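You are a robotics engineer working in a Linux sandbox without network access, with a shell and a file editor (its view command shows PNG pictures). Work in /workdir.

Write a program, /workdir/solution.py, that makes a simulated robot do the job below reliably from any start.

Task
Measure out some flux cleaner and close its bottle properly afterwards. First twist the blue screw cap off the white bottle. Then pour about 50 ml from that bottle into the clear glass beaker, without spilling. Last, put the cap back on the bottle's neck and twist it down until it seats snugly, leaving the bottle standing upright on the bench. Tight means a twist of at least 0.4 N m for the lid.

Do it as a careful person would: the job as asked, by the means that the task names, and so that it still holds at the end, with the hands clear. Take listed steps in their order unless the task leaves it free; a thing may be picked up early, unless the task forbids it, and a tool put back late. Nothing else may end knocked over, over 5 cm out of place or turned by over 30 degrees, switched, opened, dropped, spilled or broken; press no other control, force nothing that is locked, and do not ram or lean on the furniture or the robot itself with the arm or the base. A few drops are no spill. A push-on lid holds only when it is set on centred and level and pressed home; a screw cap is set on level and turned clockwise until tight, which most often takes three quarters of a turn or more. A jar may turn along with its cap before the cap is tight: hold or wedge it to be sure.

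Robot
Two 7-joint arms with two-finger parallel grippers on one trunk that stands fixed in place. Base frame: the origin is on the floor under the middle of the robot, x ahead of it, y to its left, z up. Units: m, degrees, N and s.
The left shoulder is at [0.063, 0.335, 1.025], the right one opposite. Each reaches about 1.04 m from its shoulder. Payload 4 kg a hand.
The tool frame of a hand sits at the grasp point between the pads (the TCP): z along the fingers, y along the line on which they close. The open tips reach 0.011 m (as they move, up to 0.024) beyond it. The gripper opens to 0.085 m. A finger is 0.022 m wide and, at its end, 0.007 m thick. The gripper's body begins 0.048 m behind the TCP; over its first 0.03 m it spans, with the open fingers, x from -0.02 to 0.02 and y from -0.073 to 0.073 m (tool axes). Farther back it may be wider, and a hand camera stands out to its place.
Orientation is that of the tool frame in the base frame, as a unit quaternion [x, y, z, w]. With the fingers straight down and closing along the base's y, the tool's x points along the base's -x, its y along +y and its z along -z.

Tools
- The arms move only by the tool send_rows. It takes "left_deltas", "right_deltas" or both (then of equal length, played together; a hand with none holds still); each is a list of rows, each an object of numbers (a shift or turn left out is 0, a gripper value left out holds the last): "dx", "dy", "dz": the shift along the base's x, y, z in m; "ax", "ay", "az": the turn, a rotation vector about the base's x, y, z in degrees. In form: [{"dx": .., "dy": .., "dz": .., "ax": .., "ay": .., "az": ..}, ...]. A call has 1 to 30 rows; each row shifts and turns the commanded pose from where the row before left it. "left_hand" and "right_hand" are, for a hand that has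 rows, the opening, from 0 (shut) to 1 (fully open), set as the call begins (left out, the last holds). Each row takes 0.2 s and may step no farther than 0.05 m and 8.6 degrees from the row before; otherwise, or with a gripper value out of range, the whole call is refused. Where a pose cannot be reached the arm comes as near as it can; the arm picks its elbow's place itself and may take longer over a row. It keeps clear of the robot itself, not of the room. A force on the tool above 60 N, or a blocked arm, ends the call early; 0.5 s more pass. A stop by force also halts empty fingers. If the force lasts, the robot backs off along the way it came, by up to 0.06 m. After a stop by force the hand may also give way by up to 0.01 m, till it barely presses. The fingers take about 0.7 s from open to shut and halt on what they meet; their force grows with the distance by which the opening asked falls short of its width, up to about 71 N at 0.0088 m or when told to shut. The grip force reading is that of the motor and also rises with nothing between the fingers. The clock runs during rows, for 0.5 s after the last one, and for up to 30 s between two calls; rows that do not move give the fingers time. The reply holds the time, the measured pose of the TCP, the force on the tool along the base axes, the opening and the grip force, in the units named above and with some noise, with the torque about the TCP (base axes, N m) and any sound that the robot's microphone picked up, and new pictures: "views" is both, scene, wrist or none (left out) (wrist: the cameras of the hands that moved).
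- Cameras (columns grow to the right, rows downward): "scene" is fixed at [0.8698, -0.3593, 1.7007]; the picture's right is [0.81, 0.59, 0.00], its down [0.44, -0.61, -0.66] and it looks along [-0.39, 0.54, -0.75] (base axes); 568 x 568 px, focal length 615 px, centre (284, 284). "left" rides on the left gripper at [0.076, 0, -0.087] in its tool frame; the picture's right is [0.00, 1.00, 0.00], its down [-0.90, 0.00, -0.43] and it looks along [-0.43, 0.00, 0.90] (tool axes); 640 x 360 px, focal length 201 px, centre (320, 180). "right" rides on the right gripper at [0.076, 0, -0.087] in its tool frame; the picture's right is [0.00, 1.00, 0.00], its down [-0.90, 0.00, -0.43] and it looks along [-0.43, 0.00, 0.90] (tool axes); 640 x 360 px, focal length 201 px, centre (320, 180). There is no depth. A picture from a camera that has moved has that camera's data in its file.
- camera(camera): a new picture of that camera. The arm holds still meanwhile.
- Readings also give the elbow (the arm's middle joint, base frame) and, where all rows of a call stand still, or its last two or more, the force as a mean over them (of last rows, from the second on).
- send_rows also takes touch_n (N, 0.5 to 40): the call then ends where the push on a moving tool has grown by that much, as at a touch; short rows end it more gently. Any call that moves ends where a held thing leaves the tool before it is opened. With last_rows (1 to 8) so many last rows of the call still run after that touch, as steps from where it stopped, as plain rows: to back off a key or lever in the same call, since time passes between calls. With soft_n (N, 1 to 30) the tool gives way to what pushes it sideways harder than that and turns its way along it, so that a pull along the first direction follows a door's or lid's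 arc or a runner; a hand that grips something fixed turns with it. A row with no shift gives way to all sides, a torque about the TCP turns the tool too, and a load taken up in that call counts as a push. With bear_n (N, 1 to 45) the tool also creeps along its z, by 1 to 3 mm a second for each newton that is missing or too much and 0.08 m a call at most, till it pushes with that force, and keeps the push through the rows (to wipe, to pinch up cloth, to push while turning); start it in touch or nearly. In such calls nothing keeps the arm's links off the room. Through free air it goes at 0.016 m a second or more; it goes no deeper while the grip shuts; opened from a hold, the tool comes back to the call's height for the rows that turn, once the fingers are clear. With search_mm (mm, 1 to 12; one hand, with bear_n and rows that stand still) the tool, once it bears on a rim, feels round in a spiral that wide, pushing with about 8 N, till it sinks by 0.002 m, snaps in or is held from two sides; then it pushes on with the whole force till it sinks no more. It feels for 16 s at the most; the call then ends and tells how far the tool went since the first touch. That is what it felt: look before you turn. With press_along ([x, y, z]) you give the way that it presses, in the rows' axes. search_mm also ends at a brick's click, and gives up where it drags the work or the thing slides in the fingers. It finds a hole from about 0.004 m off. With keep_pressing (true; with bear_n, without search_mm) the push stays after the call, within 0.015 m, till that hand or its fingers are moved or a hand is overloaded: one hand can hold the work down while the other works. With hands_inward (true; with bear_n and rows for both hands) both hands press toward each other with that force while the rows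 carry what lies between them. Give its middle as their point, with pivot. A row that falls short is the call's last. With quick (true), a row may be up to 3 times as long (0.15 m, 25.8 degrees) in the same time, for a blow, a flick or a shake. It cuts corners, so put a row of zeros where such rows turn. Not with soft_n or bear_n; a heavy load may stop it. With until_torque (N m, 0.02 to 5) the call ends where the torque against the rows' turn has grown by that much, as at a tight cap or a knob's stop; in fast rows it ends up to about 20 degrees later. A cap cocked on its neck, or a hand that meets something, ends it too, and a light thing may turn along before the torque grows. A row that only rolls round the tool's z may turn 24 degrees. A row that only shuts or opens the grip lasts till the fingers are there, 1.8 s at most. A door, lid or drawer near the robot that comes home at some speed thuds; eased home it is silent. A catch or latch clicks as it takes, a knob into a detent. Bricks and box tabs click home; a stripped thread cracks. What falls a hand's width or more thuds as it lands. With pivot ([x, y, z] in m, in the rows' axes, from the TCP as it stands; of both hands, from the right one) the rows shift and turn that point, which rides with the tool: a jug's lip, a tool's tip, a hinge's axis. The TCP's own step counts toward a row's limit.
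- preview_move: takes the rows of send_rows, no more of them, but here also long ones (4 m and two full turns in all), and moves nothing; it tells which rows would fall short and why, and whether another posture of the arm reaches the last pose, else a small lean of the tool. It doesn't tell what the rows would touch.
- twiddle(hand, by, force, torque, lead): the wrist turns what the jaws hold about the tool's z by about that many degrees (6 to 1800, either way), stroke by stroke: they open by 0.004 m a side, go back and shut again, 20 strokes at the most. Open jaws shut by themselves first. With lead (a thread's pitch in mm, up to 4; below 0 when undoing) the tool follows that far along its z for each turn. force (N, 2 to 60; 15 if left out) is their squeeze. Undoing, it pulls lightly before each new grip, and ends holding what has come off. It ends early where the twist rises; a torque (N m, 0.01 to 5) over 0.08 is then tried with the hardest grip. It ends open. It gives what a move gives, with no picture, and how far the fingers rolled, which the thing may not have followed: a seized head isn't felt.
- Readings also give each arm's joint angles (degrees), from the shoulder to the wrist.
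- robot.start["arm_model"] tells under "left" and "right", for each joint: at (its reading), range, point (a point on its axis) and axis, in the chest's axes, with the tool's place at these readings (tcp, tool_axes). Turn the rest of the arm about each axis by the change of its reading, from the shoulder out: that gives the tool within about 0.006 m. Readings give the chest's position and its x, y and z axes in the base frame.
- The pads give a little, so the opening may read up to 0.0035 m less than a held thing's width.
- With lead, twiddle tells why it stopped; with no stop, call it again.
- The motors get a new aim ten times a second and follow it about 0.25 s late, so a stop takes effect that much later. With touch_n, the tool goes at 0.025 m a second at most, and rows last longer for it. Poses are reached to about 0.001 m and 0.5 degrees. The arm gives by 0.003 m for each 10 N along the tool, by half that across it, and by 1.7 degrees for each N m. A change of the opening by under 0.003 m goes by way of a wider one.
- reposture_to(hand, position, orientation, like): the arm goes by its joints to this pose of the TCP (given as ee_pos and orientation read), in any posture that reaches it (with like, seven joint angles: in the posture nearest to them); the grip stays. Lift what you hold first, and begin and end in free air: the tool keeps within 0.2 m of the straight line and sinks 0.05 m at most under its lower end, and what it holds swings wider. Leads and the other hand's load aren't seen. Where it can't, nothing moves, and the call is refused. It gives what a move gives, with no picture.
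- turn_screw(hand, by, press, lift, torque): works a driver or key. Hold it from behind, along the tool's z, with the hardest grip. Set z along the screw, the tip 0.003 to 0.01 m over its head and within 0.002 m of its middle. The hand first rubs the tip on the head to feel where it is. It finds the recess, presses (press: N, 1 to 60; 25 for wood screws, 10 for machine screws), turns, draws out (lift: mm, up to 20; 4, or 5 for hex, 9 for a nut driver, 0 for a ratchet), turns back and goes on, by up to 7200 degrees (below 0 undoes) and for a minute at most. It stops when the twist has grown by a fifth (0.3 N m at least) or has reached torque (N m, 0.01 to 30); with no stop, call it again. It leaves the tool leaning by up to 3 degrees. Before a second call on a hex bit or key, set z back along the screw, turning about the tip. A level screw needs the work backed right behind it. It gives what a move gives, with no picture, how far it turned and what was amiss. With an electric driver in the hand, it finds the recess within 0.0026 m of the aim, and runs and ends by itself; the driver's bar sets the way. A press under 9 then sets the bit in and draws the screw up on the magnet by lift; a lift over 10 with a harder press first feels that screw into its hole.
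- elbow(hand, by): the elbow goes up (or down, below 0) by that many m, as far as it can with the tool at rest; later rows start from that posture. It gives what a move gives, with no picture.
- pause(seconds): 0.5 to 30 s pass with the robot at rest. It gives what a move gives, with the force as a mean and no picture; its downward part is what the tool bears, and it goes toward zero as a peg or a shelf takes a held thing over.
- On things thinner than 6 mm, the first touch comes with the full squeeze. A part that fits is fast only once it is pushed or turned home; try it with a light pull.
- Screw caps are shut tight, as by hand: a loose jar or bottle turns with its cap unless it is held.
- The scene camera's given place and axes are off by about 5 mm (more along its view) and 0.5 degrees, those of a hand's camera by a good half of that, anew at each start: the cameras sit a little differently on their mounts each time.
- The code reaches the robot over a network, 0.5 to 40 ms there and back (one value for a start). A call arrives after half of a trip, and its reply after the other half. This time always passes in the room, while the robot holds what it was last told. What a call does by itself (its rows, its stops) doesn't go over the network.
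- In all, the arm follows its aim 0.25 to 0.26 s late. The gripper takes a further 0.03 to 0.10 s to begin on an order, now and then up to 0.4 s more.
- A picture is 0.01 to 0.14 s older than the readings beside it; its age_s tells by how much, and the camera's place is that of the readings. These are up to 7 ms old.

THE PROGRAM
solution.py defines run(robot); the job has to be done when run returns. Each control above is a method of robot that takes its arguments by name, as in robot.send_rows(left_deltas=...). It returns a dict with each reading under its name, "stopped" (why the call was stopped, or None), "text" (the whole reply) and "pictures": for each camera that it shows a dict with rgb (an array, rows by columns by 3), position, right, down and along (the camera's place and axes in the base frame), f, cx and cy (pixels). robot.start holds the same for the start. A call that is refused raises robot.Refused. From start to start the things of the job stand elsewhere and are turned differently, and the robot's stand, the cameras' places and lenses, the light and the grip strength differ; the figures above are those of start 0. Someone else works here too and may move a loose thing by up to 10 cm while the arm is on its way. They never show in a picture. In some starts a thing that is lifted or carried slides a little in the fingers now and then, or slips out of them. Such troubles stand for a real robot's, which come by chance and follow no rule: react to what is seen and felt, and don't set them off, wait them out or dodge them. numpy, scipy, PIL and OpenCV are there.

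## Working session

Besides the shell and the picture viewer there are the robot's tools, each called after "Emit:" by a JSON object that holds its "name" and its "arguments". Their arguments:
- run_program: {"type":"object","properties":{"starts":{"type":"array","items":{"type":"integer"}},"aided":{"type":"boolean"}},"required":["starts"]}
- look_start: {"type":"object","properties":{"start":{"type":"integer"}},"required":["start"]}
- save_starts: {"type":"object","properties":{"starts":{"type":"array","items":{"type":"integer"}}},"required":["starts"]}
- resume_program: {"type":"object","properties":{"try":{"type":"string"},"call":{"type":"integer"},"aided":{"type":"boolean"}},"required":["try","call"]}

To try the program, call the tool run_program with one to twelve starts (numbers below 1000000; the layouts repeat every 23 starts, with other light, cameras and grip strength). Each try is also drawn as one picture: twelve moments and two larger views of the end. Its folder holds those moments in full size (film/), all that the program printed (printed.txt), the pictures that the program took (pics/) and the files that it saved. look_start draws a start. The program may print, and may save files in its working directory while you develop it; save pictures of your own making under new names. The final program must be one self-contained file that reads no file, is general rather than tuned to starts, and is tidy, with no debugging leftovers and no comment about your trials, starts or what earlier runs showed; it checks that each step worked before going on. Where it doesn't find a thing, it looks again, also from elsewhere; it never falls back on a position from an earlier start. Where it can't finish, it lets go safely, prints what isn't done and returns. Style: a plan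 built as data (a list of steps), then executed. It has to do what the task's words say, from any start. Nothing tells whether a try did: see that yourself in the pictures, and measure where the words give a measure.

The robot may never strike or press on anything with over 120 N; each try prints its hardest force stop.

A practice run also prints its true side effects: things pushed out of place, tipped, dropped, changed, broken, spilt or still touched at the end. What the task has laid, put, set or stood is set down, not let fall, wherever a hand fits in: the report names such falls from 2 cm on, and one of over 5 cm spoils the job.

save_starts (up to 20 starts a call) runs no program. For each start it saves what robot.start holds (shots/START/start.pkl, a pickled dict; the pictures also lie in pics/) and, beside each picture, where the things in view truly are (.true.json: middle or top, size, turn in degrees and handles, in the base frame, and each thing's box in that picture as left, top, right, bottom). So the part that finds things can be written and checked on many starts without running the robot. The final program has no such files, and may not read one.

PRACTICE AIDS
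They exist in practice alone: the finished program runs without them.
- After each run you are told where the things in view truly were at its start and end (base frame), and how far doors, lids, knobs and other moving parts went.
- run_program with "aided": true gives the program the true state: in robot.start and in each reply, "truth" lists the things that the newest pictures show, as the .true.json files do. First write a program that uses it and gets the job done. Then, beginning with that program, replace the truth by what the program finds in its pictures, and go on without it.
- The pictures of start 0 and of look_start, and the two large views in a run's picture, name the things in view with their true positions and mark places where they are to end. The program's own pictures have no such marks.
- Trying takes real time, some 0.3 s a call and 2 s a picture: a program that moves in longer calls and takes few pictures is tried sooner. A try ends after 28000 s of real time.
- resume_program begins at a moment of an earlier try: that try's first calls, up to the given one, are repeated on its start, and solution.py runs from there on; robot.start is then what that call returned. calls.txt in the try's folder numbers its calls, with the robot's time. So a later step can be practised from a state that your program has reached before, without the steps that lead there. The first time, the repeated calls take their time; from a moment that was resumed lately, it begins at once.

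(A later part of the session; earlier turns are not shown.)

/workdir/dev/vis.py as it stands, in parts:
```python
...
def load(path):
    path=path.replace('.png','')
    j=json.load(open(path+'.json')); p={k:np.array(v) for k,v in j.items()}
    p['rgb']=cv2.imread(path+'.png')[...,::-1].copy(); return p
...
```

```bash
cd /workdir && sed -n '800,$p' dev/core.py; cat dev/hook.py
```

```text
            self.arms.move(self.holder, [before.pose(mouth, yaw, SIDE[self.holder] * WORK_TILT)], 0.012, 3.0)
            self.check_hold()
            if distance(before.mouth, self.hold.mouth) < 0.004 and abs(before.lean - self.hold.lean) < 3:
                break

    def over_mouth(self, above):
        return self.neck.capping(self.arms.pose(self.holder), above)

    def bring_capper(self):
        hover = self.over_mouth(0.06)
        if distance(self.arms.pose(self.capper).p, hover.p) > 0.08:
            aside = 0.3 * (self.arms.pose(self.capper).p - hover.p)
            self.arms.move(self.capper, [hover.shifted(aside + 0.01 * UP), hover], 0.025, 6.0)
            self.free_wrist = self.arms.wrist(self.capper)

    def twist(self, above, **how):
        """Centre the open fingers on the cap and twist it; gives why the twisting stopped."""
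        for step in (0.008, 0.003):
            self.arms.move(self.capper, [self.over_mouth(above)], step)
        reply = self.arms.call('twiddle', hand=self.capper, **how)
        if 'crack' in reply['text']:
            raise Trouble('the thread cracked')
        return reply['stopped'] or ''

    def lift_capper(self):
        """Draw the capper off along the bottle's axis and unwind its wrist."""
        pose = self.arms.pose(self.capper)
        self.arms.move(self.capper, [Pose(self.over_mouth(0.055).p, pose.R)], 0.008)
        self.arms.roll_to(self.capper, self.free_wrist)

    def uncap(self):
        arms = self.arms
        self.present()
        arms.grip(self.capper, 0.62)
        self.bring_capper()
        for _ in range(4):
            lift = self.see_held(play=0.006)
            stop = self.twist(0.011 + lift, by=-900, force=60, lead=-3)
            pose = arms.pose(self.capper)
            if 'come off' in stop and not arms.feel(self.capper, pose.shifted(pose.R.apply(-0.016 * UP)), 10.0):
                self.has_cap, self.opened, self.capped = True, True, False
                break
            arms.grip(self.capper, 0.62)
            self.lift_capper()
        else:
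            raise Trouble('the cap did not come off')
        self.lift_capper()
        self.see_held()
        self.see_cap()
        self.park(self.capper)

    def cap_over_mouth(self, gap):
        """The capper's pose that holds the cap level, its edge that far over the mouth."""
        level = self.over_mouth(gap + CAP_MID - CAP_LOW)
        R = level.R * turn([0, 1, 0], self.cap[3])
        return Pose(level.p - R.apply(self.cap[:3]), R)

    def set_cap_on(self):
        """Centre the cap over the mouth and lower it; tells whether it sank onto the neck."""
        arms = self.arms
        self.see_cap()
        arms.move(self.capper, [self.cap_over_mouth(0.028)], 0.008)
        self.see_held()
        self.see_cap()
        arms.feel(self.capper, self.cap_over_mouth(0.008), 3.0)
        for _ in range(4):
            self.see_cap(from_side=True)
            pose = self.cap_over_mouth(0.004)
            off = distance(pose.p, arms.pose(self.capper).p)
            arms.feel(self.capper, pose, 3.0)
            if off < 0.001:
                break
        arms.feel(self.capper, self.cap_over_mouth(-0.014), 5.0)
        sunk = self.cap_over_mouth(0).p - arms.pose(self.capper).p
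        return sunk @ arms.pose(self.holder).R.apply(self.neck.axis) > 0.004

    def recap(self):
        arms = self.arms
        self.present()
        self.bring_capper()
        for _ in range(4):
            if self.set_cap_on():
                break
            self.lift_capper()
        else:
            raise Trouble('the cap did not go onto the neck')
        arms.grip(self.capper, 0.62)
        self.has_cap, self.capped = False, True
        for _ in range(4):
            lift = self.see_held(play=0.012)
            stop = self.twist(0.0135 + lift, by=900, force=30, lead=3, torque=TIGHT_NM)
            arms.grip(self.capper, 0.62)
            self.lift_capper()
            if 'torque asked for' in stop and self.see_held(play=0.012) < 0.001:
                break
        else:
            raise Trouble('the cap did not seat tightly')
        self.park(self.capper)

    # The pour.

    def see_beaker(self, view, spread):
        """Find the beaker near where it is thought to stand."""
        def mark(feet, width):
            return rim_mark(view, feet, width) if self.poured else beaker_sign(view, feet, width)
        foot, quality = search(mark, self.beaker, [spread, spread, 0.001], (4, 2.5, 1.5), 4000)
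        if quality > 0.22:
            self.beaker = foot
        return quality > 0.22

    def go_to_beaker(self):
        """Bring the tilted bottle low beside the beaker; gives the way to pour and a view."""
        arms, hand, shun = self.arms, self.holder, []
        for _ in range(5):
            cost, way = plan_pour(hand, self.hold, self.beaker, self.things(False))
            if cost == np.inf:
                raise Trouble('there is no free way to pour')
            poses = [self.hold.pouring(self.beaker, *way, tilt, VIEW_BACK, HIGH - LOW)
                     for tilt in np.linspace(0, VIEW_TILT, 5)]
            self.carry(poses[0].point(self.hold.mouth), way[0])
            arms.move(hand, poses[1:], 0.012, 3.0)
            view = arms.look(hand)
            self.check_hold(view)
            if self.see_beaker(view.moved(arms.pose(hand)), 0.03):
                view = self.view_beaker(way)
                if self.see_beaker(view, 0.008):
                    return way, view
            shun.append(self.beaker)
            if not self.spot_beaker(self.all_views(), shun):
                self.carry(*plan_work(hand, self.hold, self.things())[1])
                self.spot_beaker(self.all_views(), shun[:-1])
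                shun = []
        raise Trouble('the beaker is not to be seen')

    def view_beaker(self, way):
        arms = self.arms
        arms.move(self.holder, [self.hold.pouring(self.beaker, *way, VIEW_TILT, VIEW_BACK)], 0.012, 2.5)
        view = arms.look(self.holder)
        self.see_held(view)
        return view.moved(arms.pose(self.holder))

    def dose(self, way, tilt):
        """Tip the bottle over the beaker to that tilt till the flow has died down."""
        arms, hand = self.arms, self.holder
        arms.move(hand, [self.hold.pouring(self.beaker, *way, min(72, tilt - 9))], 0.012, 2.5)
        self.see_held()
        dry = self.hold.pouring(self.beaker, *way, min(72, tilt - 9))
        arms.move(hand, [dry, self.hold.pouring(self.beaker, *way, tilt - 5)], 0.006, 2.0)
        arms.move(hand, [self.hold.pouring(self.beaker, *way, tilt)], 0.005, 0.7)
        arms.call('pause', seconds=8)
        arms.move(hand, [dry], 0.006, 2.5)
        arms.call('pause', seconds=1.5)

    def pour(self):
        arms = self.arms
        way, view = self.go_to_beaker()
        weight = arms.weigh(self.holder, 20) + self.poured * N_PER_ML
        if self.gauge is None:
            self.gauge = Gauge(view, self.beaker)
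            self.dose_tilt = FULL_TILT - max(0, weight - FULL_N - 0.05) / N_PER_ML / ML_PER_DEGREE
        for _ in range(25):
            self.gauge.foot = self.beaker
            missing = TARGET_ML - self.poured
            if missing < SHORT_ML:
                break
            if not self.hold.is_firm():
                raise Slipped('the bottle has slid too far in the fingers')
            self.dose_tilt += min(missing, 30) / ML_PER_DEGREE
            if self.dose_tilt > 100:
                break
            self.dose(way, self.dose_tilt)
            view = self.view_beaker(way)
            if not self.gauge.in_place(view):
                way, view = self.go_to_beaker()
                self.gauge.foot = self.beaker
            seen = self.gauge.millilitres(view)
            self.poured = max(0, (weight - arms.weigh(self.holder, 30)) / N_PER_ML) if seen is None else seen
        if not -SHORT_ML < self.poured - TARGET_ML < OVER_ML:
            raise Trouble(f'the beaker holds about {self.poured:.0f} ml')

    # The end.

    def clear_hands(self):
        """Put down whatever is still held, and move the hands away."""
        arms = self.arms
        if self.holding:
            self.let_bottle_go()
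        if self.has_cap:
            side = SIDE[self.capper]
            above = Pose(np.array([0.72, 0.33 * side, BENCH + 0.1]), turn([0, 1, 0], -8) * Rotation.from_quat([0, 1, 0, 0]))
            arms.move(self.capper, [above])
            arms.feel(self.capper, above.shifted(-0.095 * UP), 3.0)
            arms.grip(self.capper, 0.62)
            self.has_cap = False
            arms.move(self.capper, [above])


# Each step: what it is, how it is done, and what must hold before it.
PLAN = [
    ('find the bottle and the beaker', Job.survey, lambda job: True),
    ('pick up the bottle', Job.take_bottle, lambda job: job.bottle is not None and job.beaker is not None),
    ('twist the cap off', Job.uncap, lambda job: job.holding),
    ('pour 50 ml into the beaker', Job.pour, lambda job: job.holding and job.opened),
    ('screw the cap back on', Job.recap, lambda job: job.holding and job.has_cap),
    ('stand the bottle on the bench', Job.put_bottle_down, lambda job: job.holding),
    ('clear the hands', Job.clear_hands, lambda job: True),
]


def attempt(job, step):
    """Do a step; if the bottle slips meanwhile, grip it afresh and do the step again."""
    for _ in range(3):
        try:
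            return step(job)
        except Slipped:
            job.park(job.capper)
            job.put_bottle_down()
            job.take_bottle()
    return step(job)


def run(robot):
    job, undone = Job(robot), []
    for name, step, ready in PLAN:
        try:
            if not ready(job):
                raise Trouble('an earlier step failed')
            attempt(job, step)
        except (Trouble, robot.Refused) as why:
            undone.append(f'Not done: {name} ({why}).')
    print('\n'.join(undone) or f'Done: about {job.poured:.0f} ml poured, cap tight, bottle standing.')


# ---- development hook
import pickle, time, traceback, sys
np.set_printoptions(suppress=True, linewidth=220, precision=2)
LOG = open('log.txt', 'w')
def say(*a): print(*a, file=LOG, flush=True)
class Spy:
    def __init__(s, robot):
        s._r, s.start, s.Refused, s.n, s.known, s.now, s.job, s.prev = robot, robot.start, robot.Refused, 0, {}, robot.start, None, {}
        s.keep('start', robot.start)
    def keep(s, tag, out):
        for t in out.get('truth', []): s.known[t['name']] = t
        if out.get('pictures'):
            j = s.job
            pickle.dump(dict(tag=tag, pics={c: dict(p) for c, p in out['pictures'].items()}, truth=out.get('truth'), now={k: v for k, v in s.now.items() if k not in ('pictures', 'text', 'arm_model', 'truth')},
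                H=j and j.holder, mounts=j and j.arms.mounts, beaker=j and j.beaker, bottle=j and j.bottle, capped=j and j.capped), open(f'p{s.n:03d}_{tag}.pkl', 'wb'))
    def __getattr__(s, name):
        def f(**k):
            stack = [fr.name for fr in traceback.extract_stack() if fr.name in vars(Job)]
            out = getattr(s._r, name)(**k); s.n += 1
            if 'left_ee_pos' in out: s.now = out
            s.keep('-'.join(stack[-2:]), out)
            msg = ''
            if name != 'camera' and s.job.holder:
                for nm, h in (('flux cleaner bottle', s.job.holder), ('lid', s.job.capper), ('lab beaker', None)):
                    t = next((t for t in out.get('truth', []) if t['name'] == nm), None)
                    if not t: continue
                    c = np.array(t['centre'])
                    if h and s.now[h + '_finger_gap'] < 0.075 and s.now[h + '_gripper_force'] > 20:
                        P = Pose(np.array(s.now[h + '_ee_pos']), Rotation.from_quat(s.now[h + '_orientation'])); loc = P.inverse().point(c) * 1000
                        if nm + 'h' not in s.prev or np.linalg.norm(loc - s.prev[nm + 'h']) > 2.5: msg += f" {nm[:4]} IN HAND {loc.round(1)} tilt {t.get('tilt')};"; s.prev[nm + 'h'] = loc
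                    elif nm != 'lid' and nm in s.prev and np.linalg.norm(c - s.prev[nm]) > 0.003: msg += f" {nm[:4]} MOVED {np.round(c - s.prev[nm], 3) * 1000};"
                    s.prev[nm] = c
            extra = [l for l in out['text'].split('\n') if l and not l.startswith(('left', 'right', 'chest', 'time', 'stopped'))] if name != 'camera' else []
            if name == 'pause' and k['seconds'] > 1.6: msg += f" force {out[s.job.holder + '_mean force']}"
            if msg or extra or out.get('stopped') or name == 'twiddle':
                say(s.n, out.get('time_s'), '/'.join(stack[-2:]), name, msg, out.get('stopped') or '', extra or '')
            return out
        return f
def true(name): return np.array(SPY.known[name]['centre']) if name in SPY.known else np.full(3, np.nan)
def wrap(owner, name, after):
    f = owner[name] if isinstance(owner, dict) else getattr(owner, name)
    def g(*a, **k):
        r = f(*a, **k); say('   ', SPY.n, name, after(r, *a, **k)); return r
    owner.__setitem__(name, g) if isinstance(owner, dict) else setattr(owner, name, g)
G = globals()
def held_err(r, view, capped, play=0):
    P = SPY.job.arms.pose(SPY.job.holder); a = leaning(r[1], r[2])
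    return f"mouth {r[0] * 1000} lean {r[1]:.1f} roll {r[2]:.1f} lift {r[3] * 1000:.1f} q {r[4]:.2f} err {(r[0] - 0.084 * a - P.inverse().point(true('flux cleaner bottle'))) * 1000} gap {SPY.job.arms.gap(SPY.job.holder)}" + (f" truelift {np.linalg.norm(true('lid') - true('flux cleaner bottle')) * 1000 - 79:.1f}" if play else '')
wrap(G, 'fit_held', held_err)
wrap(G, 'fit_mount', lambda r, v: f"{r[0] * 1000} q {r[1]:.2f}")
wrap(G, 'fit_standing', lambda r, *a: f"err {(r[0] - true('flux cleaner bottle'))[:2] * 1000} q {r[1]:.2f}")
wrap(G, 'fit_cap', lambda r, views, *a: f"{len(views)} {r[0] * [1000, 1000, 1000, 1]} q {r[1]:.2f} err {(r[0][:3] - SPY.job.arms.pose(SPY.job.capper).inverse().point(true('lid'))) * 1000} tilt {np.degrees(np.arccos(SPY.job.arms.pose(SPY.job.capper).R.apply(cap_axis(r[0][3]))[2])):.1f} vs {SPY.known.get('lid', {}).get('tilt')}")
NAMES = {'bottle_sign': 'flux cleaner bottle', 'beaker_sign': 'lab beaker', 'spray_sign': 'flux cleaner spray bottle'}
wrap(G, 'scan', lambda r, v, sign, *a: f"{sign.__name__} {r[0][:2] * 1000} err {(r[0] - true(NAMES[sign.__name__]))[:2] * 1000} strength {r[1]:.2f}")
wrap(Job, 'see_beaker', lambda r, j, *a: f"{r} err {(j.beaker - true('lab beaker'))[:2] * 1000} z {(j.beaker[2] - BENCH) * 1000:.1f} q {LASTQ[0]:.2f}")
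wrap(Gauge, 'millilitres', lambda r, g, v: f"{r} tilt {SPY.job.dose_tilt:.2f} rim {g.steady(v)[1]:.2f}/{g.clear:.2f} peak {(g.profile(v, g.steady(v)[0] + g.offset) - g.empty).max():.2f}")
wrap(Job, 'set_cap_on', lambda r, j: f"{r} sunk {((j.cap_over_mouth(0).p - j.arms.pose(j.capper).p) @ j.arms.pose(j.holder).R.apply(j.neck.axis)) * 1000:.1f} true lid-bottle {j.arms.pose(j.holder).R.inv().apply(true('lid') - true('flux cleaner bottle')) * 1000 - 79 * j.neck.axis}")
wrap(Job, 'choose_hands', lambda r, j: j.holder)
wrap(Job, 'present', lambda r, j: f"{j.arms.pose(j.holder).point(j.hold.mouth)}")
wrap(Job, 'bring_capper', lambda r, j: f"{j.arms.now[j.capper + '_joint angles']}")
wrap(Job, 'go_to_beaker', lambda r, j: f"{r[0]} {j.arms.now[j.holder + '_joint angles']}")
LASTQ = [0]; _search = search
def search(*a):
    r = _search(*a); LASTQ[0] = r[1]; return r
_init = Job.__init__
def init(s, robot): _init(s, robot); robot.job = s
Job.__init__ = init
_tinit = Trouble.__init__
def tinit(s, *a):
    _tinit(s, *a); say('!!! TROUBLE', SPY.n, type(s).__name__, a, [fr.name for fr in traceback.extract_stack() if fr.name in vars(Job)], SPY.now['left_joint angles'], SPY.now['right_joint angles'])
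Trouble.__init__ = tinit
_run = run
def run(robot):
    global SPY
    SPY = Spy(robot)
    try: _run(SPY)
    except Exception as e: say(traceback.format_exc()); print('CRASH', repr(e)[:150])
    say('END', SPY.now['time_s'])
```

```bash
cd /workdir && cat dev/core.py dev/hook.py > solution.py && python -c "import solution" && rm -f log.txt; ls runs
```

```text
003_start0
004_start0
005_start0
006_start0
007_start0
008_start1
008_start10
008_start11
008_start16
008_start2
008_start3
008_start4
008_start5
008_start6
008_start7
008_start8
008_start9
```

Emit:
{"name": "run_program", "arguments": {"starts": [6], "aided": true}}

```text
start 6: the program ran to its end; ended at 235 s after 84 calls; force stops 0; side effects: marker was pushed out of place; picture: runs/009_start6/film.png
truly, at the start (base frame, m): flux cleaner bottle middle [0.814, 0.093, 0.984], turned -80.0 degrees; lab beaker middle [0.831, -0.052, 0.947], turned -133.0 degrees; steel parts dish middle [0.683, -0.17, 0.921], turned -90.0 degrees
truly, at the end (base frame, m): flux cleaner bottle middle [0.808, 0.088, 0.984], turned -81.0 degrees; lab beaker middle [0.831, -0.052, 0.947], turned -133.0 degrees; lid middle [0.723, -0.33, 0.908], turned -61.0 degrees; marker pen middle [0.711, -0.404, 0.908], turned -67.0 degrees; steel parts dish middle [0.683, -0.17, 0.921], turned -90.0 degrees; flux cleaner spray bottle trigger middle [0.983, 0.241, 1.08], turned to -0.0 degrees (shut 0.0, open 20.0); flux cleaner spray bottle middle [0.983, 0.21, 1.012], turned -90.0 degrees; magnifying glass middle [0.74, -0.63, 0.909], turned -95.0 degrees; ink pad middle [0.94, 0.4, 0.908], turned -90.0 degrees; desk fan speed dial middle [1.006, -0.659, 0.947], turned to 0.0 degrees (shut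 0.0, open 120.0)
truly, parts that move: flux cleaner spray bottle trigger turns from 0 (shut) to 20 (open) degrees: -0 at the start, -0 to -0 on the way, -0 at the end; left side bench drawer slides from 0 (shut) to 415 (open) mm: 0 at the start, 0 to 0 on the way, 0 at the end; desk fan speed dial turns from 0 (shut) to 120 (open) degrees: 0 at the start, 0 to 0 on the way, 0 at the end
Not done: twist the cap off (the right hand fell short of its pose).
Not done: screw the cap back on (the left hand fell short of its pose).
Not done: stand the bottle on the bench (the left hand fell short of its pose).
```

```bash
cd /workdir && cat runs/009_start6/log.txt | cut -c1-330
```

```text
    3 fit_mount [-0.1   1.77  1.66] q 0.73
    6 fit_mount [ 0.42 -1.4   2.45] q 0.72
    10 scan bottle_sign [825.  94.] err [11.  1.] strength 2.22
    10 scan beaker_sign [837. -56.] err [ 6. -4.] strength 1.51
    10 scan spray_sign [966. 202.] err [nan nan] strength 3.00
    10 choose_hands left
    14 fit_standing err [-0.16  0.48] q 0.38
    17 fit_standing err [0.94 0.27] q 0.47
    20 fit_standing err [-0.42  0.05] q 0.45
22 34.3 take_bottle send_rows  flux IN HAND [-4.1  0.2  0.2] tilt 0;  
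    25 fit_held mouth [ 78.22  -0.13 -18.04] lean -11.8 roll -0.2 lift 0.0 q 0.47 err [-0.06  0.02 -0.58] gap 0.0673
    30 fit_held mouth [ 78.25  -0.1  -18.1 ] lean -11.9 roll -0.1 lift 0.0 q 0.50 err [ 0.28  0.34 -0.63] gap 0.0673
    30 present [ 0.68 -0.3   1.14]
    32 bring_capper [147.9, -39.8, 106.2, 46.6, 37.9, 92.1, 100.4]
    34 fit_held mouth [ 78.23  -0.11 -18.03] lean -11.9 roll -0.1 lift 0.0 q 0.50 err [-0.06  0.42 -0.63] gap 0.0673 truelift 0.7
37 107.5 uncap/twist twiddle  lid IN HAND [ 0.1  0.1 14.1] tilt 22; it has come off its thread and is still held ['fingers rolled: -421.0', 'strokes: 4']
!!! TROUBLE 40 Trouble ('the right hand fell short of its pose',) ['uncap', 'lift_capper'] [21.4, 57.2, -34.8, 67.1, 30.2, -14.1, 23.8] [155.2, -60.5, 48.7, 47.4, 94.1, 117.3, 174.8]
    45 fit_held mouth [ 78.32  -0.19 -17.95] lean -11.6 roll -0.3 lift 0.0 q 0.45 err [ 0.05 -0.25 -0.89] gap 0.0673
    45 see_beaker True err [-1.43 -0.21] z 0.6 q 0.62
    48 fit_held mouth [ 78.32  -0.18 -18.  ] lean -11.6 roll -0.4 lift 0.0 q 0.45 err [ 0.23  0.58 -1.67] gap 0.0673
    48 see_beaker True err [-1.24 -0.08] z 0.5 q 0.55
    48 go_to_beaker (np.float64(-6.712340774253121), 1) [59.9, 52.3, 36.3, 96.4, -52.7, -39.3, 68.9]
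49 148.2 pour pause  force [-0.1, 0.0, -2.44]  
    52 fit_held mouth [ 78.39  -0.14 -18.25] lean -11.9 roll -0.3 lift 0.0 q 0.44 err [ 0.59 -0.06 -1.48] gap 0.0673
55 163.4 pour/dose pause  force [0.04, -0.1, -2.26]  
    60 fit_held mouth [ 78.31  -0.18 -17.95] lean -11.6 roll -0.3 lift 0.0 q 0.45 err [-0.32  0.51 -1.35] gap 0.0673
    60 millilitres 17.909250789653285 tilt 82.64 rim 0.54/0.56 peak 0.54
    63 fit_held mouth [ 78.37  -0.15 -18.25] lean -11.9 roll -0.3 lift 0.0 q 0.44 err [ 0.74 -0.03 -0.69] gap 0.0673
66 185.4 pour/dose pause  force [0.0, 0.01, -2.22]  
    71 fit_held mouth [ 78.3   -0.19 -17.97] lean -11.6 roll -0.3 lift 0.0 q 0.46 err [ 0.47  0.41 -1.11] gap 0.0673
    71 millilitres 54.44856209622204 tilt 84.57 rim 0.58/0.56 peak 0.46
!!! TROUBLE 73 Trouble ('the left hand fell short of its pose',) ['recap', 'present', 'carry'] [15.9, 58.0, -48.8, 66.1, 32.8, -6.3, 7.8] [154.8, -60.3, 49.1, 46.6, 93.8, 117.5, 175.6]
!!! TROUBLE 75 Trouble ('the left hand fell short of its pose',) ['put_bottle_down', 'carry'] [13.7, 35.8, -6.9, 94.1, -5.4, -27.7, 9.2] [155.1, -60.4, 49.0, 46.6, 93.6, 117.2, 175.6]
76 209.3 clear_hands/let_bottle_go pause  force [0.01, 0.12, -1.98]  
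78 218.3 clear_hands/let_bottle_go send_rows  stopped in row 10 (left hand): the force on the tool changed by as much as was asked; the commanded pose now lies on the row's line, as far along as the tool got 
82 232.0 clear_hands send_rows  stopped in row 28 (right hand): the force on the tool changed by as much as was asked; the commanded pose now lies on the row's line, as far along as the tool got 
END 234.8
```

View /workdir/runs/009_start6/film.png

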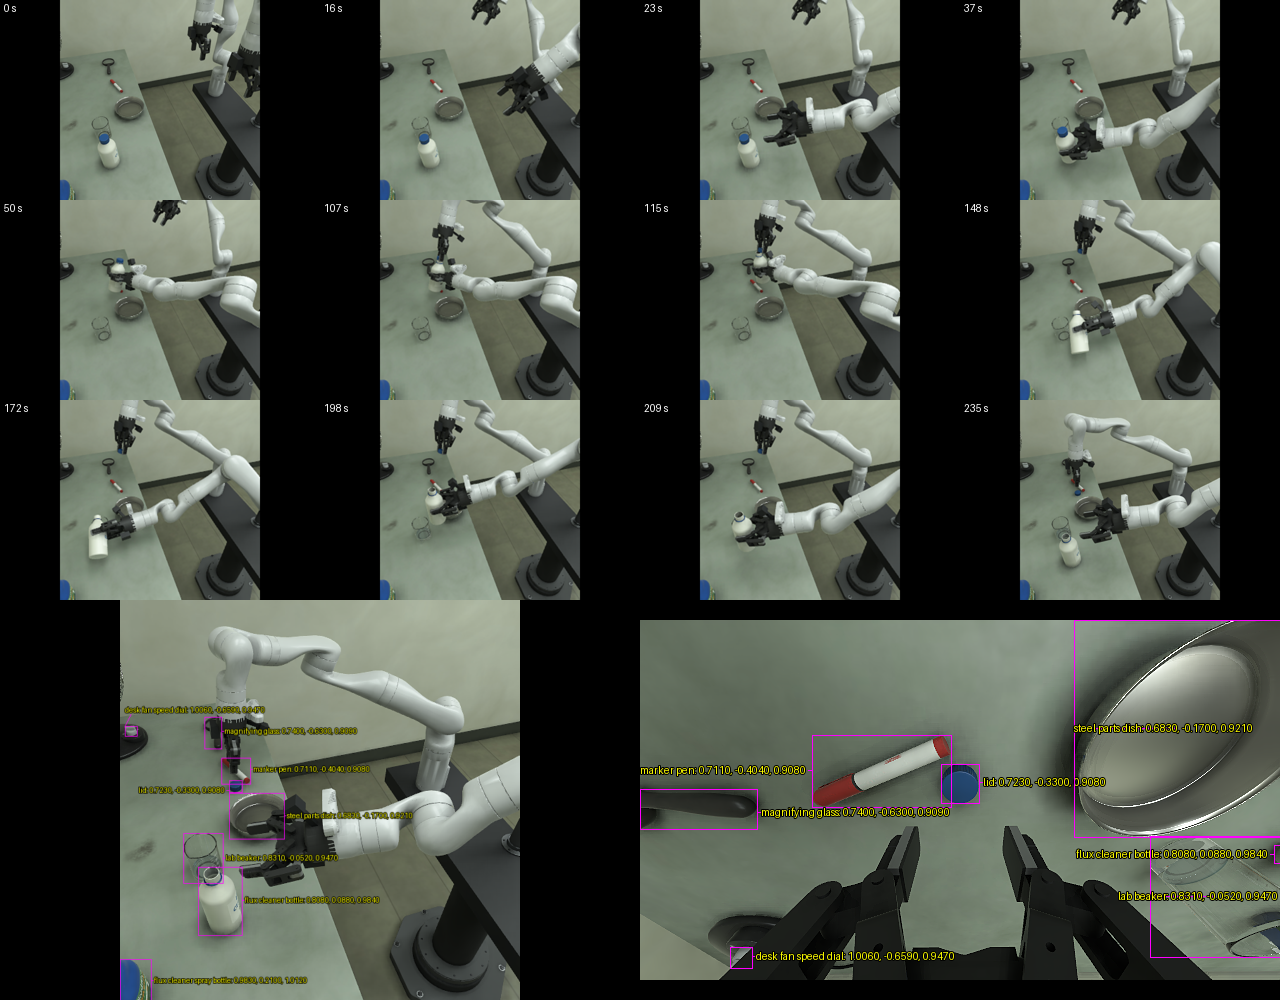

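```bash
cd /workdir && ls runs/009_start6 | head -50; sed -n 30,45p runs/009_start6/calls.txt | cut -c1-300; python - <<'E'
import pickle,glob
for f in sorted(glob.glob('runs/009_start6/p*.pkl')):
    d=pickle.load(open(f,'rb')); print(f[-40:], d['now']['left_joint angles'], d['now']['right_joint angles'])
s=pickle.load(open('shots/6/start.pkl','rb'))
for h in ('left','right'):
    print(h); 
    m=s['arm_model'][h]
    print(m)
E
```

```text
calls.txt
film
film.png
log.txt
p000_start.pkl
p003_survey-calibrate.pkl
p006_survey-calibrate.pkl
p008_survey.pkl
p010_survey.pkl
p014_reach_for_bottle-see_standing.pkl
p017_reach_for_bottle-see_standing.pkl
p020_reach_for_bottle-see_standing.pkl
p025_check_hold-see_held.pkl
p030_check_hold-see_held.pkl
p034_uncap-see_held.pkl
p045_pour-go_to_beaker.pkl
p048_go_to_beaker-view_beaker.pkl
p052_dose-see_held.pkl
p060_pour-view_beaker.pkl
p063_dose-see_held.pkl
p071_pour-view_beaker.pkl
pics
printed.txt
solution.py
30 47.8 s camera
31 49.8 s send_rows
32 54.1 s send_rows
33 55.1 s pause
34 55.2 s camera
35 57.4 s send_rows
36 58.1 s send_rows
37 107.5 s twiddle
38 109.2 s send_rows
39 110.3 s send_rows
40 112.2 s send_rows
41 114.9 s send_rows
42 118.4 s send_rows
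43 123.4 s send_rows
44 124.4 s pause
45 124.4 s camera
runs/009_start6/p000_start.pkl [28.0, 5.5, -4.4, 64.4, 0.4, 110.1, 147.8] [32.3, 5.0, -0.4, 71.9, 0.0, 103.2, 147.3]
uns/009_start6/p003_survey-calibrate.pkl [24.4, -1.2, -3.4, 91.6, 16.1, 48.4, 156.0] [32.3, 5.0, -0.4, 71.9, 0.0, 103.2, 147.3]
uns/009_start6/p006_survey-calibrate.pkl [24.4, -1.2, -3.4, 91.6, 16.1, 48.4, 156.0] [28.3, -1.9, 0.9, 92.5, 16.2, 47.7, 156.5]
runs/009_start6/p008_survey.pkl [24.4, -1.2, -3.4, 91.6, 16.1, 48.4, 156.0] [28.3, -1.8, 0.9, 92.5, 16.2, 47.7, 156.5]
runs/009_start6/p010_survey.pkl [24.4, -1.2, -3.4, 91.6, 16.1, 48.4, 156.0] [28.3, -1.8, 0.9, 92.5, 16.2, 47.7, 156.5]
6/p014_reach_for_bottle-see_standing.pkl [2.1, 24.3, -19.4, 110.4, -7.2, -32.1, 13.3] [82.8, -45.3, 42.1, 89.3, 38.1, 78.8, 175.6]
6/p017_reach_for_bottle-see_standing.pkl [5.3, 40.9, -17.3, 113.3, -4.7, -51.3, 13.6] [82.8, -45.3, 42.1, 89.3, 38.1, 78.8, 175.6]
6/p020_reach_for_bottle-see_standing.pkl [7.1, 49.1, -15.9, 96.9, -3.6, -43.1, 14.3] [82.8, -45.3, 42.1, 89.3, 38.1, 78.8, 175.6]
/009_start6/p025_check_hold-see_held.pkl [7.9, 44.1, -15.3, 97.0, -6.5, -38.7, 15.1] [82.8, -45.3, 42.1, 89.3, 38.1, 78.8, 175.6]
/009_start6/p030_check_hold-see_held.pkl [21.6, 57.2, -34.4, 67.2, 29.9, -14.4, 24.0] [82.8, -45.3, 42.1, 89.3, 38.1, 78.8, 175.6]
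runs/009_start6/p034_uncap-see_held.pkl [21.6, 57.2, -34.4, 67.2, 29.9, -14.4, 24.0] [147.7, -39.6, 106.1, 46.9, 37.9, 91.9, 100.4]
ns/009_start6/p045_pour-go_to_beaker.pkl [62.0, 47.4, 40.2, 91.9, -61.4, -32.2, 81.1] [155.2, -60.4, 48.8, 46.6, 93.8, 117.2, 175.7]
start6/p048_go_to_beaker-view_beaker.pkl [59.9, 52.3, 36.3, 96.4, -52.7, -39.3, 68.9] [155.2, -60.4, 48.8, 46.6, 93.8, 117.2, 175.7]
runs/009_start6/p052_dose-see_held.pkl [55.4, 62.0, 41.9, 80.2, -58.5, -31.9, 82.7] [155.2, -60.4, 48.9, 46.6, 93.8, 117.2, 175.7]
uns/009_start6/p060_pour-view_beaker.pkl [60.0, 52.6, 36.5, 96.1, -53.2, -39.2, 68.9] [155.2, -60.4, 48.9, 46.6, 93.8, 117.2, 175.6]
runs/009_start6/p063_dose-see_held.pkl [55.7, 61.7, 42.1, 80.1, -59.2, -31.2, 83.5] [155.2, -60.4, 48.9, 46.6, 93.8, 117.2, 175.7]
uns/009_start6/p071_pour-view_beaker.pkl [60.0, 52.8, 36.4, 95.9, -53.6, -39.4, 69.1] [155.2, -60.4, 48.9, 46.6, 93.7, 117.2, 175.7]
left
{'at': [28.01, 5.49, -4.4, 64.42, 0.44, 110.11, 147.76], 'range': [[-175.0, 175.0], [-126.0, 126.0], [-175.0, 175.0], [2.0, 145.0], [-175.0, 175.0], [-117.0, 117.0], [-175.0, 175.0]], 'point': [[0.06, 0.33, -0.1284], [0.0625, 0.3347, 0.0], [0.0833, 0.3309, 0.2094], [0.0976, 0.3161, 0.4189], [0.2598, 0.2063, 0.4906], [0.3438, 0.1531, 0.527], [0.3437, 0.1529, 0.3595]], 'axis': [[0.0, 0.0, -1.0], [0.4697, 0.8828, 0.0], [0.0844, -0.0449, 0.9954], [0.5358, 0.8443, -0.0073], [0.7943, -0.501, 0.3437], [0.5335, 0.8458, -0.0001], [-0.0001, 0.0, -1.0]], 'slides': [False, False, False, False, False, False, False], 'tcp': [0.3437, 0.1529, 0.2175], 'tool_axes': [[-1.0, 0.0001, 0.0001], [0.0001, 1.0, 0.0], [-0.0001, 0.0, -1.0]]}
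right
{'at': [32.33, 4.99, -0.41, 71.86, 0.03, 103.15, 147.26], 'range': [[-175.0, 175.0], [-126.0, 126.0], [-175.0, 175.0], [2.0, 145.0], [-175.0, 175.0], [-117.0, 117.0], [-175.0, 175.0]], 'point': [[0.06, -0.33, -0.1284], [0.0629, -0.3345, 0.0], [0.0817, -0.3301, 0.2096], [0.0938, -0.315, 0.4192], [0.261, -0.1999, 0.4666], [0.3477, -0.144, 0.4907], [0.3476, -0.1438, 0.3232]], 'axis': [[0.0, 0.0, 1.0], [-0.5348, 0.845, 0.0], [-0.0735, -0.0465, -0.9962], [-0.5408, 0.8412, 0.0006], [-0.8192, -0.5265, -0.2275], [-0.5407, 0.8412, 0.0], [0.0001, 0.0, 1.0]], 'slides': [False, False, False, False, False, False, False], 'tcp': [0.3476, -0.1438, 0.1812], 'tool_axes': [[-1.0, 0.0001, 0.0001], [0.0001, 1.0, 0.0], [-0.0001, 0.0, -1.0]]}
```

```bash
cd /workdir && cat dev/core0.py | sed -n 1,200p; grep -h -i -E "joint|q7|twid" runs/008_start6/log.txt runs/008_start2/log.txt | head -30
```

```text
import numpy as np
from scipy.spatial.transform import Rotation as Rot
UP = np.array([0.0, 0.0, 1.0])
BENCH = 0.9
BODY_R, NECK_R, MOUTH_H, CAP_TOP = 0.034, 0.0135, 0.168, 0.171
BEAKER_R, BEAKER_H = 0.0355, 0.095
GRIP_H, PITCH = 0.088, 12.0
LOW = 0.05
SHOULDER = {'left': np.array([0.06, 0.335, 1.025]), 'right': np.array([0.06, -0.335, 1.025])}
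OTHER = {'left': 'right', 'right': 'left'}
SIDE = {'left': 1, 'right': -1}
HAND = np.array([(0, s * y, z, r) for s in (-1, 1) for y, z, r in ((0.048, 0.0, 0.014), (0.056, -0.03, 0.017), (0.055, -0.06, 0.02), (0.04, -0.085, 0.026))]
   + [(0, 0, -0.085, 0.036), (0, 0, -0.125, 0.042), (-0.028, 0, -0.115, 0.03), (0.085, 0, -0.105, 0.025), (0.055, 0.025, -0.165, 0.025), (0.055, -0.025, -0.165, 0.025)]
   + [(0, 0, z, 0.048) for z in (-0.17, -0.215, -0.26, -0.31)])

def flat(deg): return np.array([np.cos(np.radians(deg)), np.sin(np.radians(deg)), 0.0])
def turn(axis, deg): return Rot.from_rotvec(np.asarray(axis) * np.radians(deg))
def heading(v): return np.degrees(np.arctan2(v[1], v[0]))
def side_grip(yaw, pitch=PITCH):
    y = flat(yaw - 90); z = flat(yaw) * np.cos(np.radians(pitch)) - UP * np.sin(np.radians(pitch))
    return Rot.from_matrix(np.c_[np.cross(y, z), y, z])

def strain(hand, pose):
    p, R = pose; z = R.apply(UP)
    w = p - 0.3095 * z - SHOULDER[hand]; d = np.linalg.norm(w)
    if not 0.27 < d < 0.722: return np.inf
    n = w / d; up = UP - n * n[2]; up /= np.linalg.norm(up)
    a = (0.4208 ** 2 - 0.3143 ** 2 + d * d) / (2 * d)
    fore = (w - a * n - np.sqrt(0.4208 ** 2 - a * a) * up) / 0.3143
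    bend = np.degrees(np.arccos(fore @ z))
    if bend > 110: return np.inf
    return (max(0, d - 0.66) / 0.05) ** 2 + (max(0, 0.33 - d) / 0.05) ** 2 + (max(0, bend - 85) / 25) ** 2

def clearance(balls, things):
    best = np.inf
    for x, y, r, top in things:
        dr = np.hypot(balls[:, 0] - x, balls[:, 1] - y) - r; dz = balls[:, 2] - top
        best = min(best, (np.where((dr > 0) & (dz > 0), np.hypot(dr, dz), np.maximum(dr, dz)) - balls[:, 3]).min())
    return best
def hand_balls(pose): return np.c_[pose[0] + pose[1].apply(HAND[:, :3]), HAND[:, 3]]

class Hold:
    def __init__(s):
        s.axis = side_grip(0).inv().apply(UP); s.mouth = s.axis * (MOUTH_H - GRIP_H)
    def pose(s, mouth, yaw, tilt=0.0):
        R = turn(flat(yaw), tilt) * side_grip(yaw)
        R = R * Rot.align_vectors([side_grip(0).inv().apply(UP)], [s.axis])[0]
        return mouth - R.apply(s.mouth), R
    def balls(s, pose):
        pts = [s.mouth - s.axis * d for d in (0.012, 0.055, 0.085, 0.115, 0.145)]
        return np.vstack([hand_balls(pose), np.c_[pose[0] + pose[1].apply(pts), [0.018, 0.036, 0.036, 0.036, 0.04]]])
    def pour(s, beaker, yaw, side, tilt, back=0.0):
        u = flat(yaw - 90 * side); c, n = np.cos(np.radians(tilt)), np.sin(np.radians(tilt))
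        z = max(BEAKER_H + 0.004 + 0.0205 * n + 0.045 * c, LOW + MOUTH_H * c + 0.0205 * n)
        lip = np.r_[beaker[:2], BENCH + z] - 0.006 * u - back * flat(yaw)
        return s.pose(lip - NECK_R * (u * c - UP * n), yaw, side * tilt)
    def capper(s, pose, above):
        p, R = pose; a = R.apply(s.axis); y = R.apply([0, -1, 0]); y -= a * (y @ a); y /= np.linalg.norm(y)
        y = -y if np.cross(y, -a) @ R.apply(UP) > 0 else y
        return p + R.apply(s.mouth) + a * above, Rot.from_matrix(np.c_[np.cross(y, -a), y, -a])

def crowding(gap): return np.inf if gap < 0.008 else (max(0, 0.05 - gap) / 0.015) ** 2
def tall(things): return things
def plan_grasp(hand, bottle, things):
    best = (np.inf, None); base = heading(np.r_[bottle[:2], 0] - SHOULDER[hand])
    for off in range(-75, 76, 5):
        yaw = base + off; R = side_grip(yaw); p = np.r_[bottle[:2], BENCH + GRIP_H]
        poses = [(p - b * flat(yaw) + h * UP, R) for b, h in ((0, 0), (0.04, 0.008), (0.08, 0.017), (0.11, 0.11), (0, 0.12))]
        cost = max(strain(hand, q) for q in poses) + crowding(min(clearance(hand_balls(q), things) for q in poses)) + (off / 40) ** 2
        best = min(best, (cost, yaw), key=lambda t: t[0])
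    return best
def plan_pour(hand, hold, beaker, things):
    best = (np.inf, None); base = heading(np.r_[beaker[:2], 0] - SHOULDER[hand])
    for off in range(-60, 61, 10):
        for side in (1, -1):
            yaw = base + off
            poses = [hold.pour(beaker, yaw, side, t, b) for t, b in ((0, 0.08), (30, 0.08), (60, 0.08), (60, 0), (75, 0), (90, 0))]
            cost = max(strain(hand, q) for q in poses) + crowding(min(clearance(hold.balls(q), things) for q in poses)) + (off / 40) ** 2 + (0.5 if side != SIDE[hand] else 0)
            best = min(best, (cost, (yaw, side)), key=lambda t: t[0])
    return best
def plan_work(hand, hold, things):
    best = (np.inf, None); sd = SIDE[hand]; tilt = 22
    z = BENCH + LOW + MOUTH_H * np.cos(np.radians(tilt)) + BODY_R * np.sin(np.radians(tilt))
    for x in (0.6, 0.64, 0.68, 0.72):
        for y in np.arange(-0.3, 0.11, 0.05) * sd:
            mouth = np.array([x, y, z]); base = heading(mouth - SHOULDER[hand])
            for off in (-30, -15, 0, 15):
                yaw = base + off * sd; q = hold.pose(mouth, yaw, sd * tilt)
                cost = strain(hand, q) + strain(OTHER[hand], hold.capper(q, 0.06)) + (off / 40) ** 2 + ((0.72 - x) / 0.04) ** 2
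                if cost < best[0]:
                    cost += crowding(min(clearance(hold.balls(k), things) for k in (q, hold.pose(mouth, yaw, 0))))
                    best = min(best, (cost, (mouth, yaw, sd * tilt)), key=lambda t: t[0])
    return best

class Trouble(Exception): pass
class Body:
    def __init__(s, robot):
        s.robot, s.now = robot, robot.start
        s.aim = {h: s.pose(h) for h in SHOULDER}
    def pose(s, h): return np.array(s.now[h + '_ee_pos']), Rot.from_quat(s.now[h + '_orientation'])
    def call(s, name, **k):
        out = getattr(s.robot, name)(**k)
        if 'left_ee_pos' in out: s.now = out
        s.log(name, out)
        return out
    def log(s, name, out): pass
    def follow(s, h, poses, step=0.025, angle=5.0, **k):
        rows = []; p0, R0 = s.aim[h]
        for p, R in poses:
            d, w = p - p0, np.degrees((R * R0.inv()).as_rotvec())
            n = int(max(1, np.ceil(np.linalg.norm(d) / step), np.ceil(np.linalg.norm(w) / angle)))
            rows += [dict(zip(('dx', 'dy', 'dz', 'ax', 'ay', 'az'), (np.r_[d, w] / n).tolist()))] * n
            p0, R0 = p, R
        s.aim[h] = (p0, R0)
        for i in range(0, len(rows), 30):
            out = s.call('send_rows', **{h + '_deltas': rows[i:i + 30]}, **k)
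            if out['stopped']:
                print('STOP', out['stopped']); s.aim[h] = s.pose(h); return out['stopped']
        p, R = s.pose(h)
        if np.linalg.norm(p - p0) > 0.006 or (R * R0.inv()).magnitude() > 0.05:
            print('SHORT', h, p - p0, s.now[h + '_joint angles'], [l for l in out['text'].split('\n') if not l.startswith(('left_', 'right_', 'chest'))])
            raise Trouble('short')
    def reposture(s, h, pose, like):
        s.call('reposture_to', hand=h, position=pose[0].tolist(), orientation=pose[1].as_quat().tolist(), like=like)
        s.aim[h] = pose
    def grip(s, h, v, **k): return s.call('send_rows', **{h + '_deltas': [{}] * 4, h + '_hand': v}, **k)grep: runs/008_start6/log.txt: No such file or directory
grep: runs/008_start2/log.txt: No such file or directory
```

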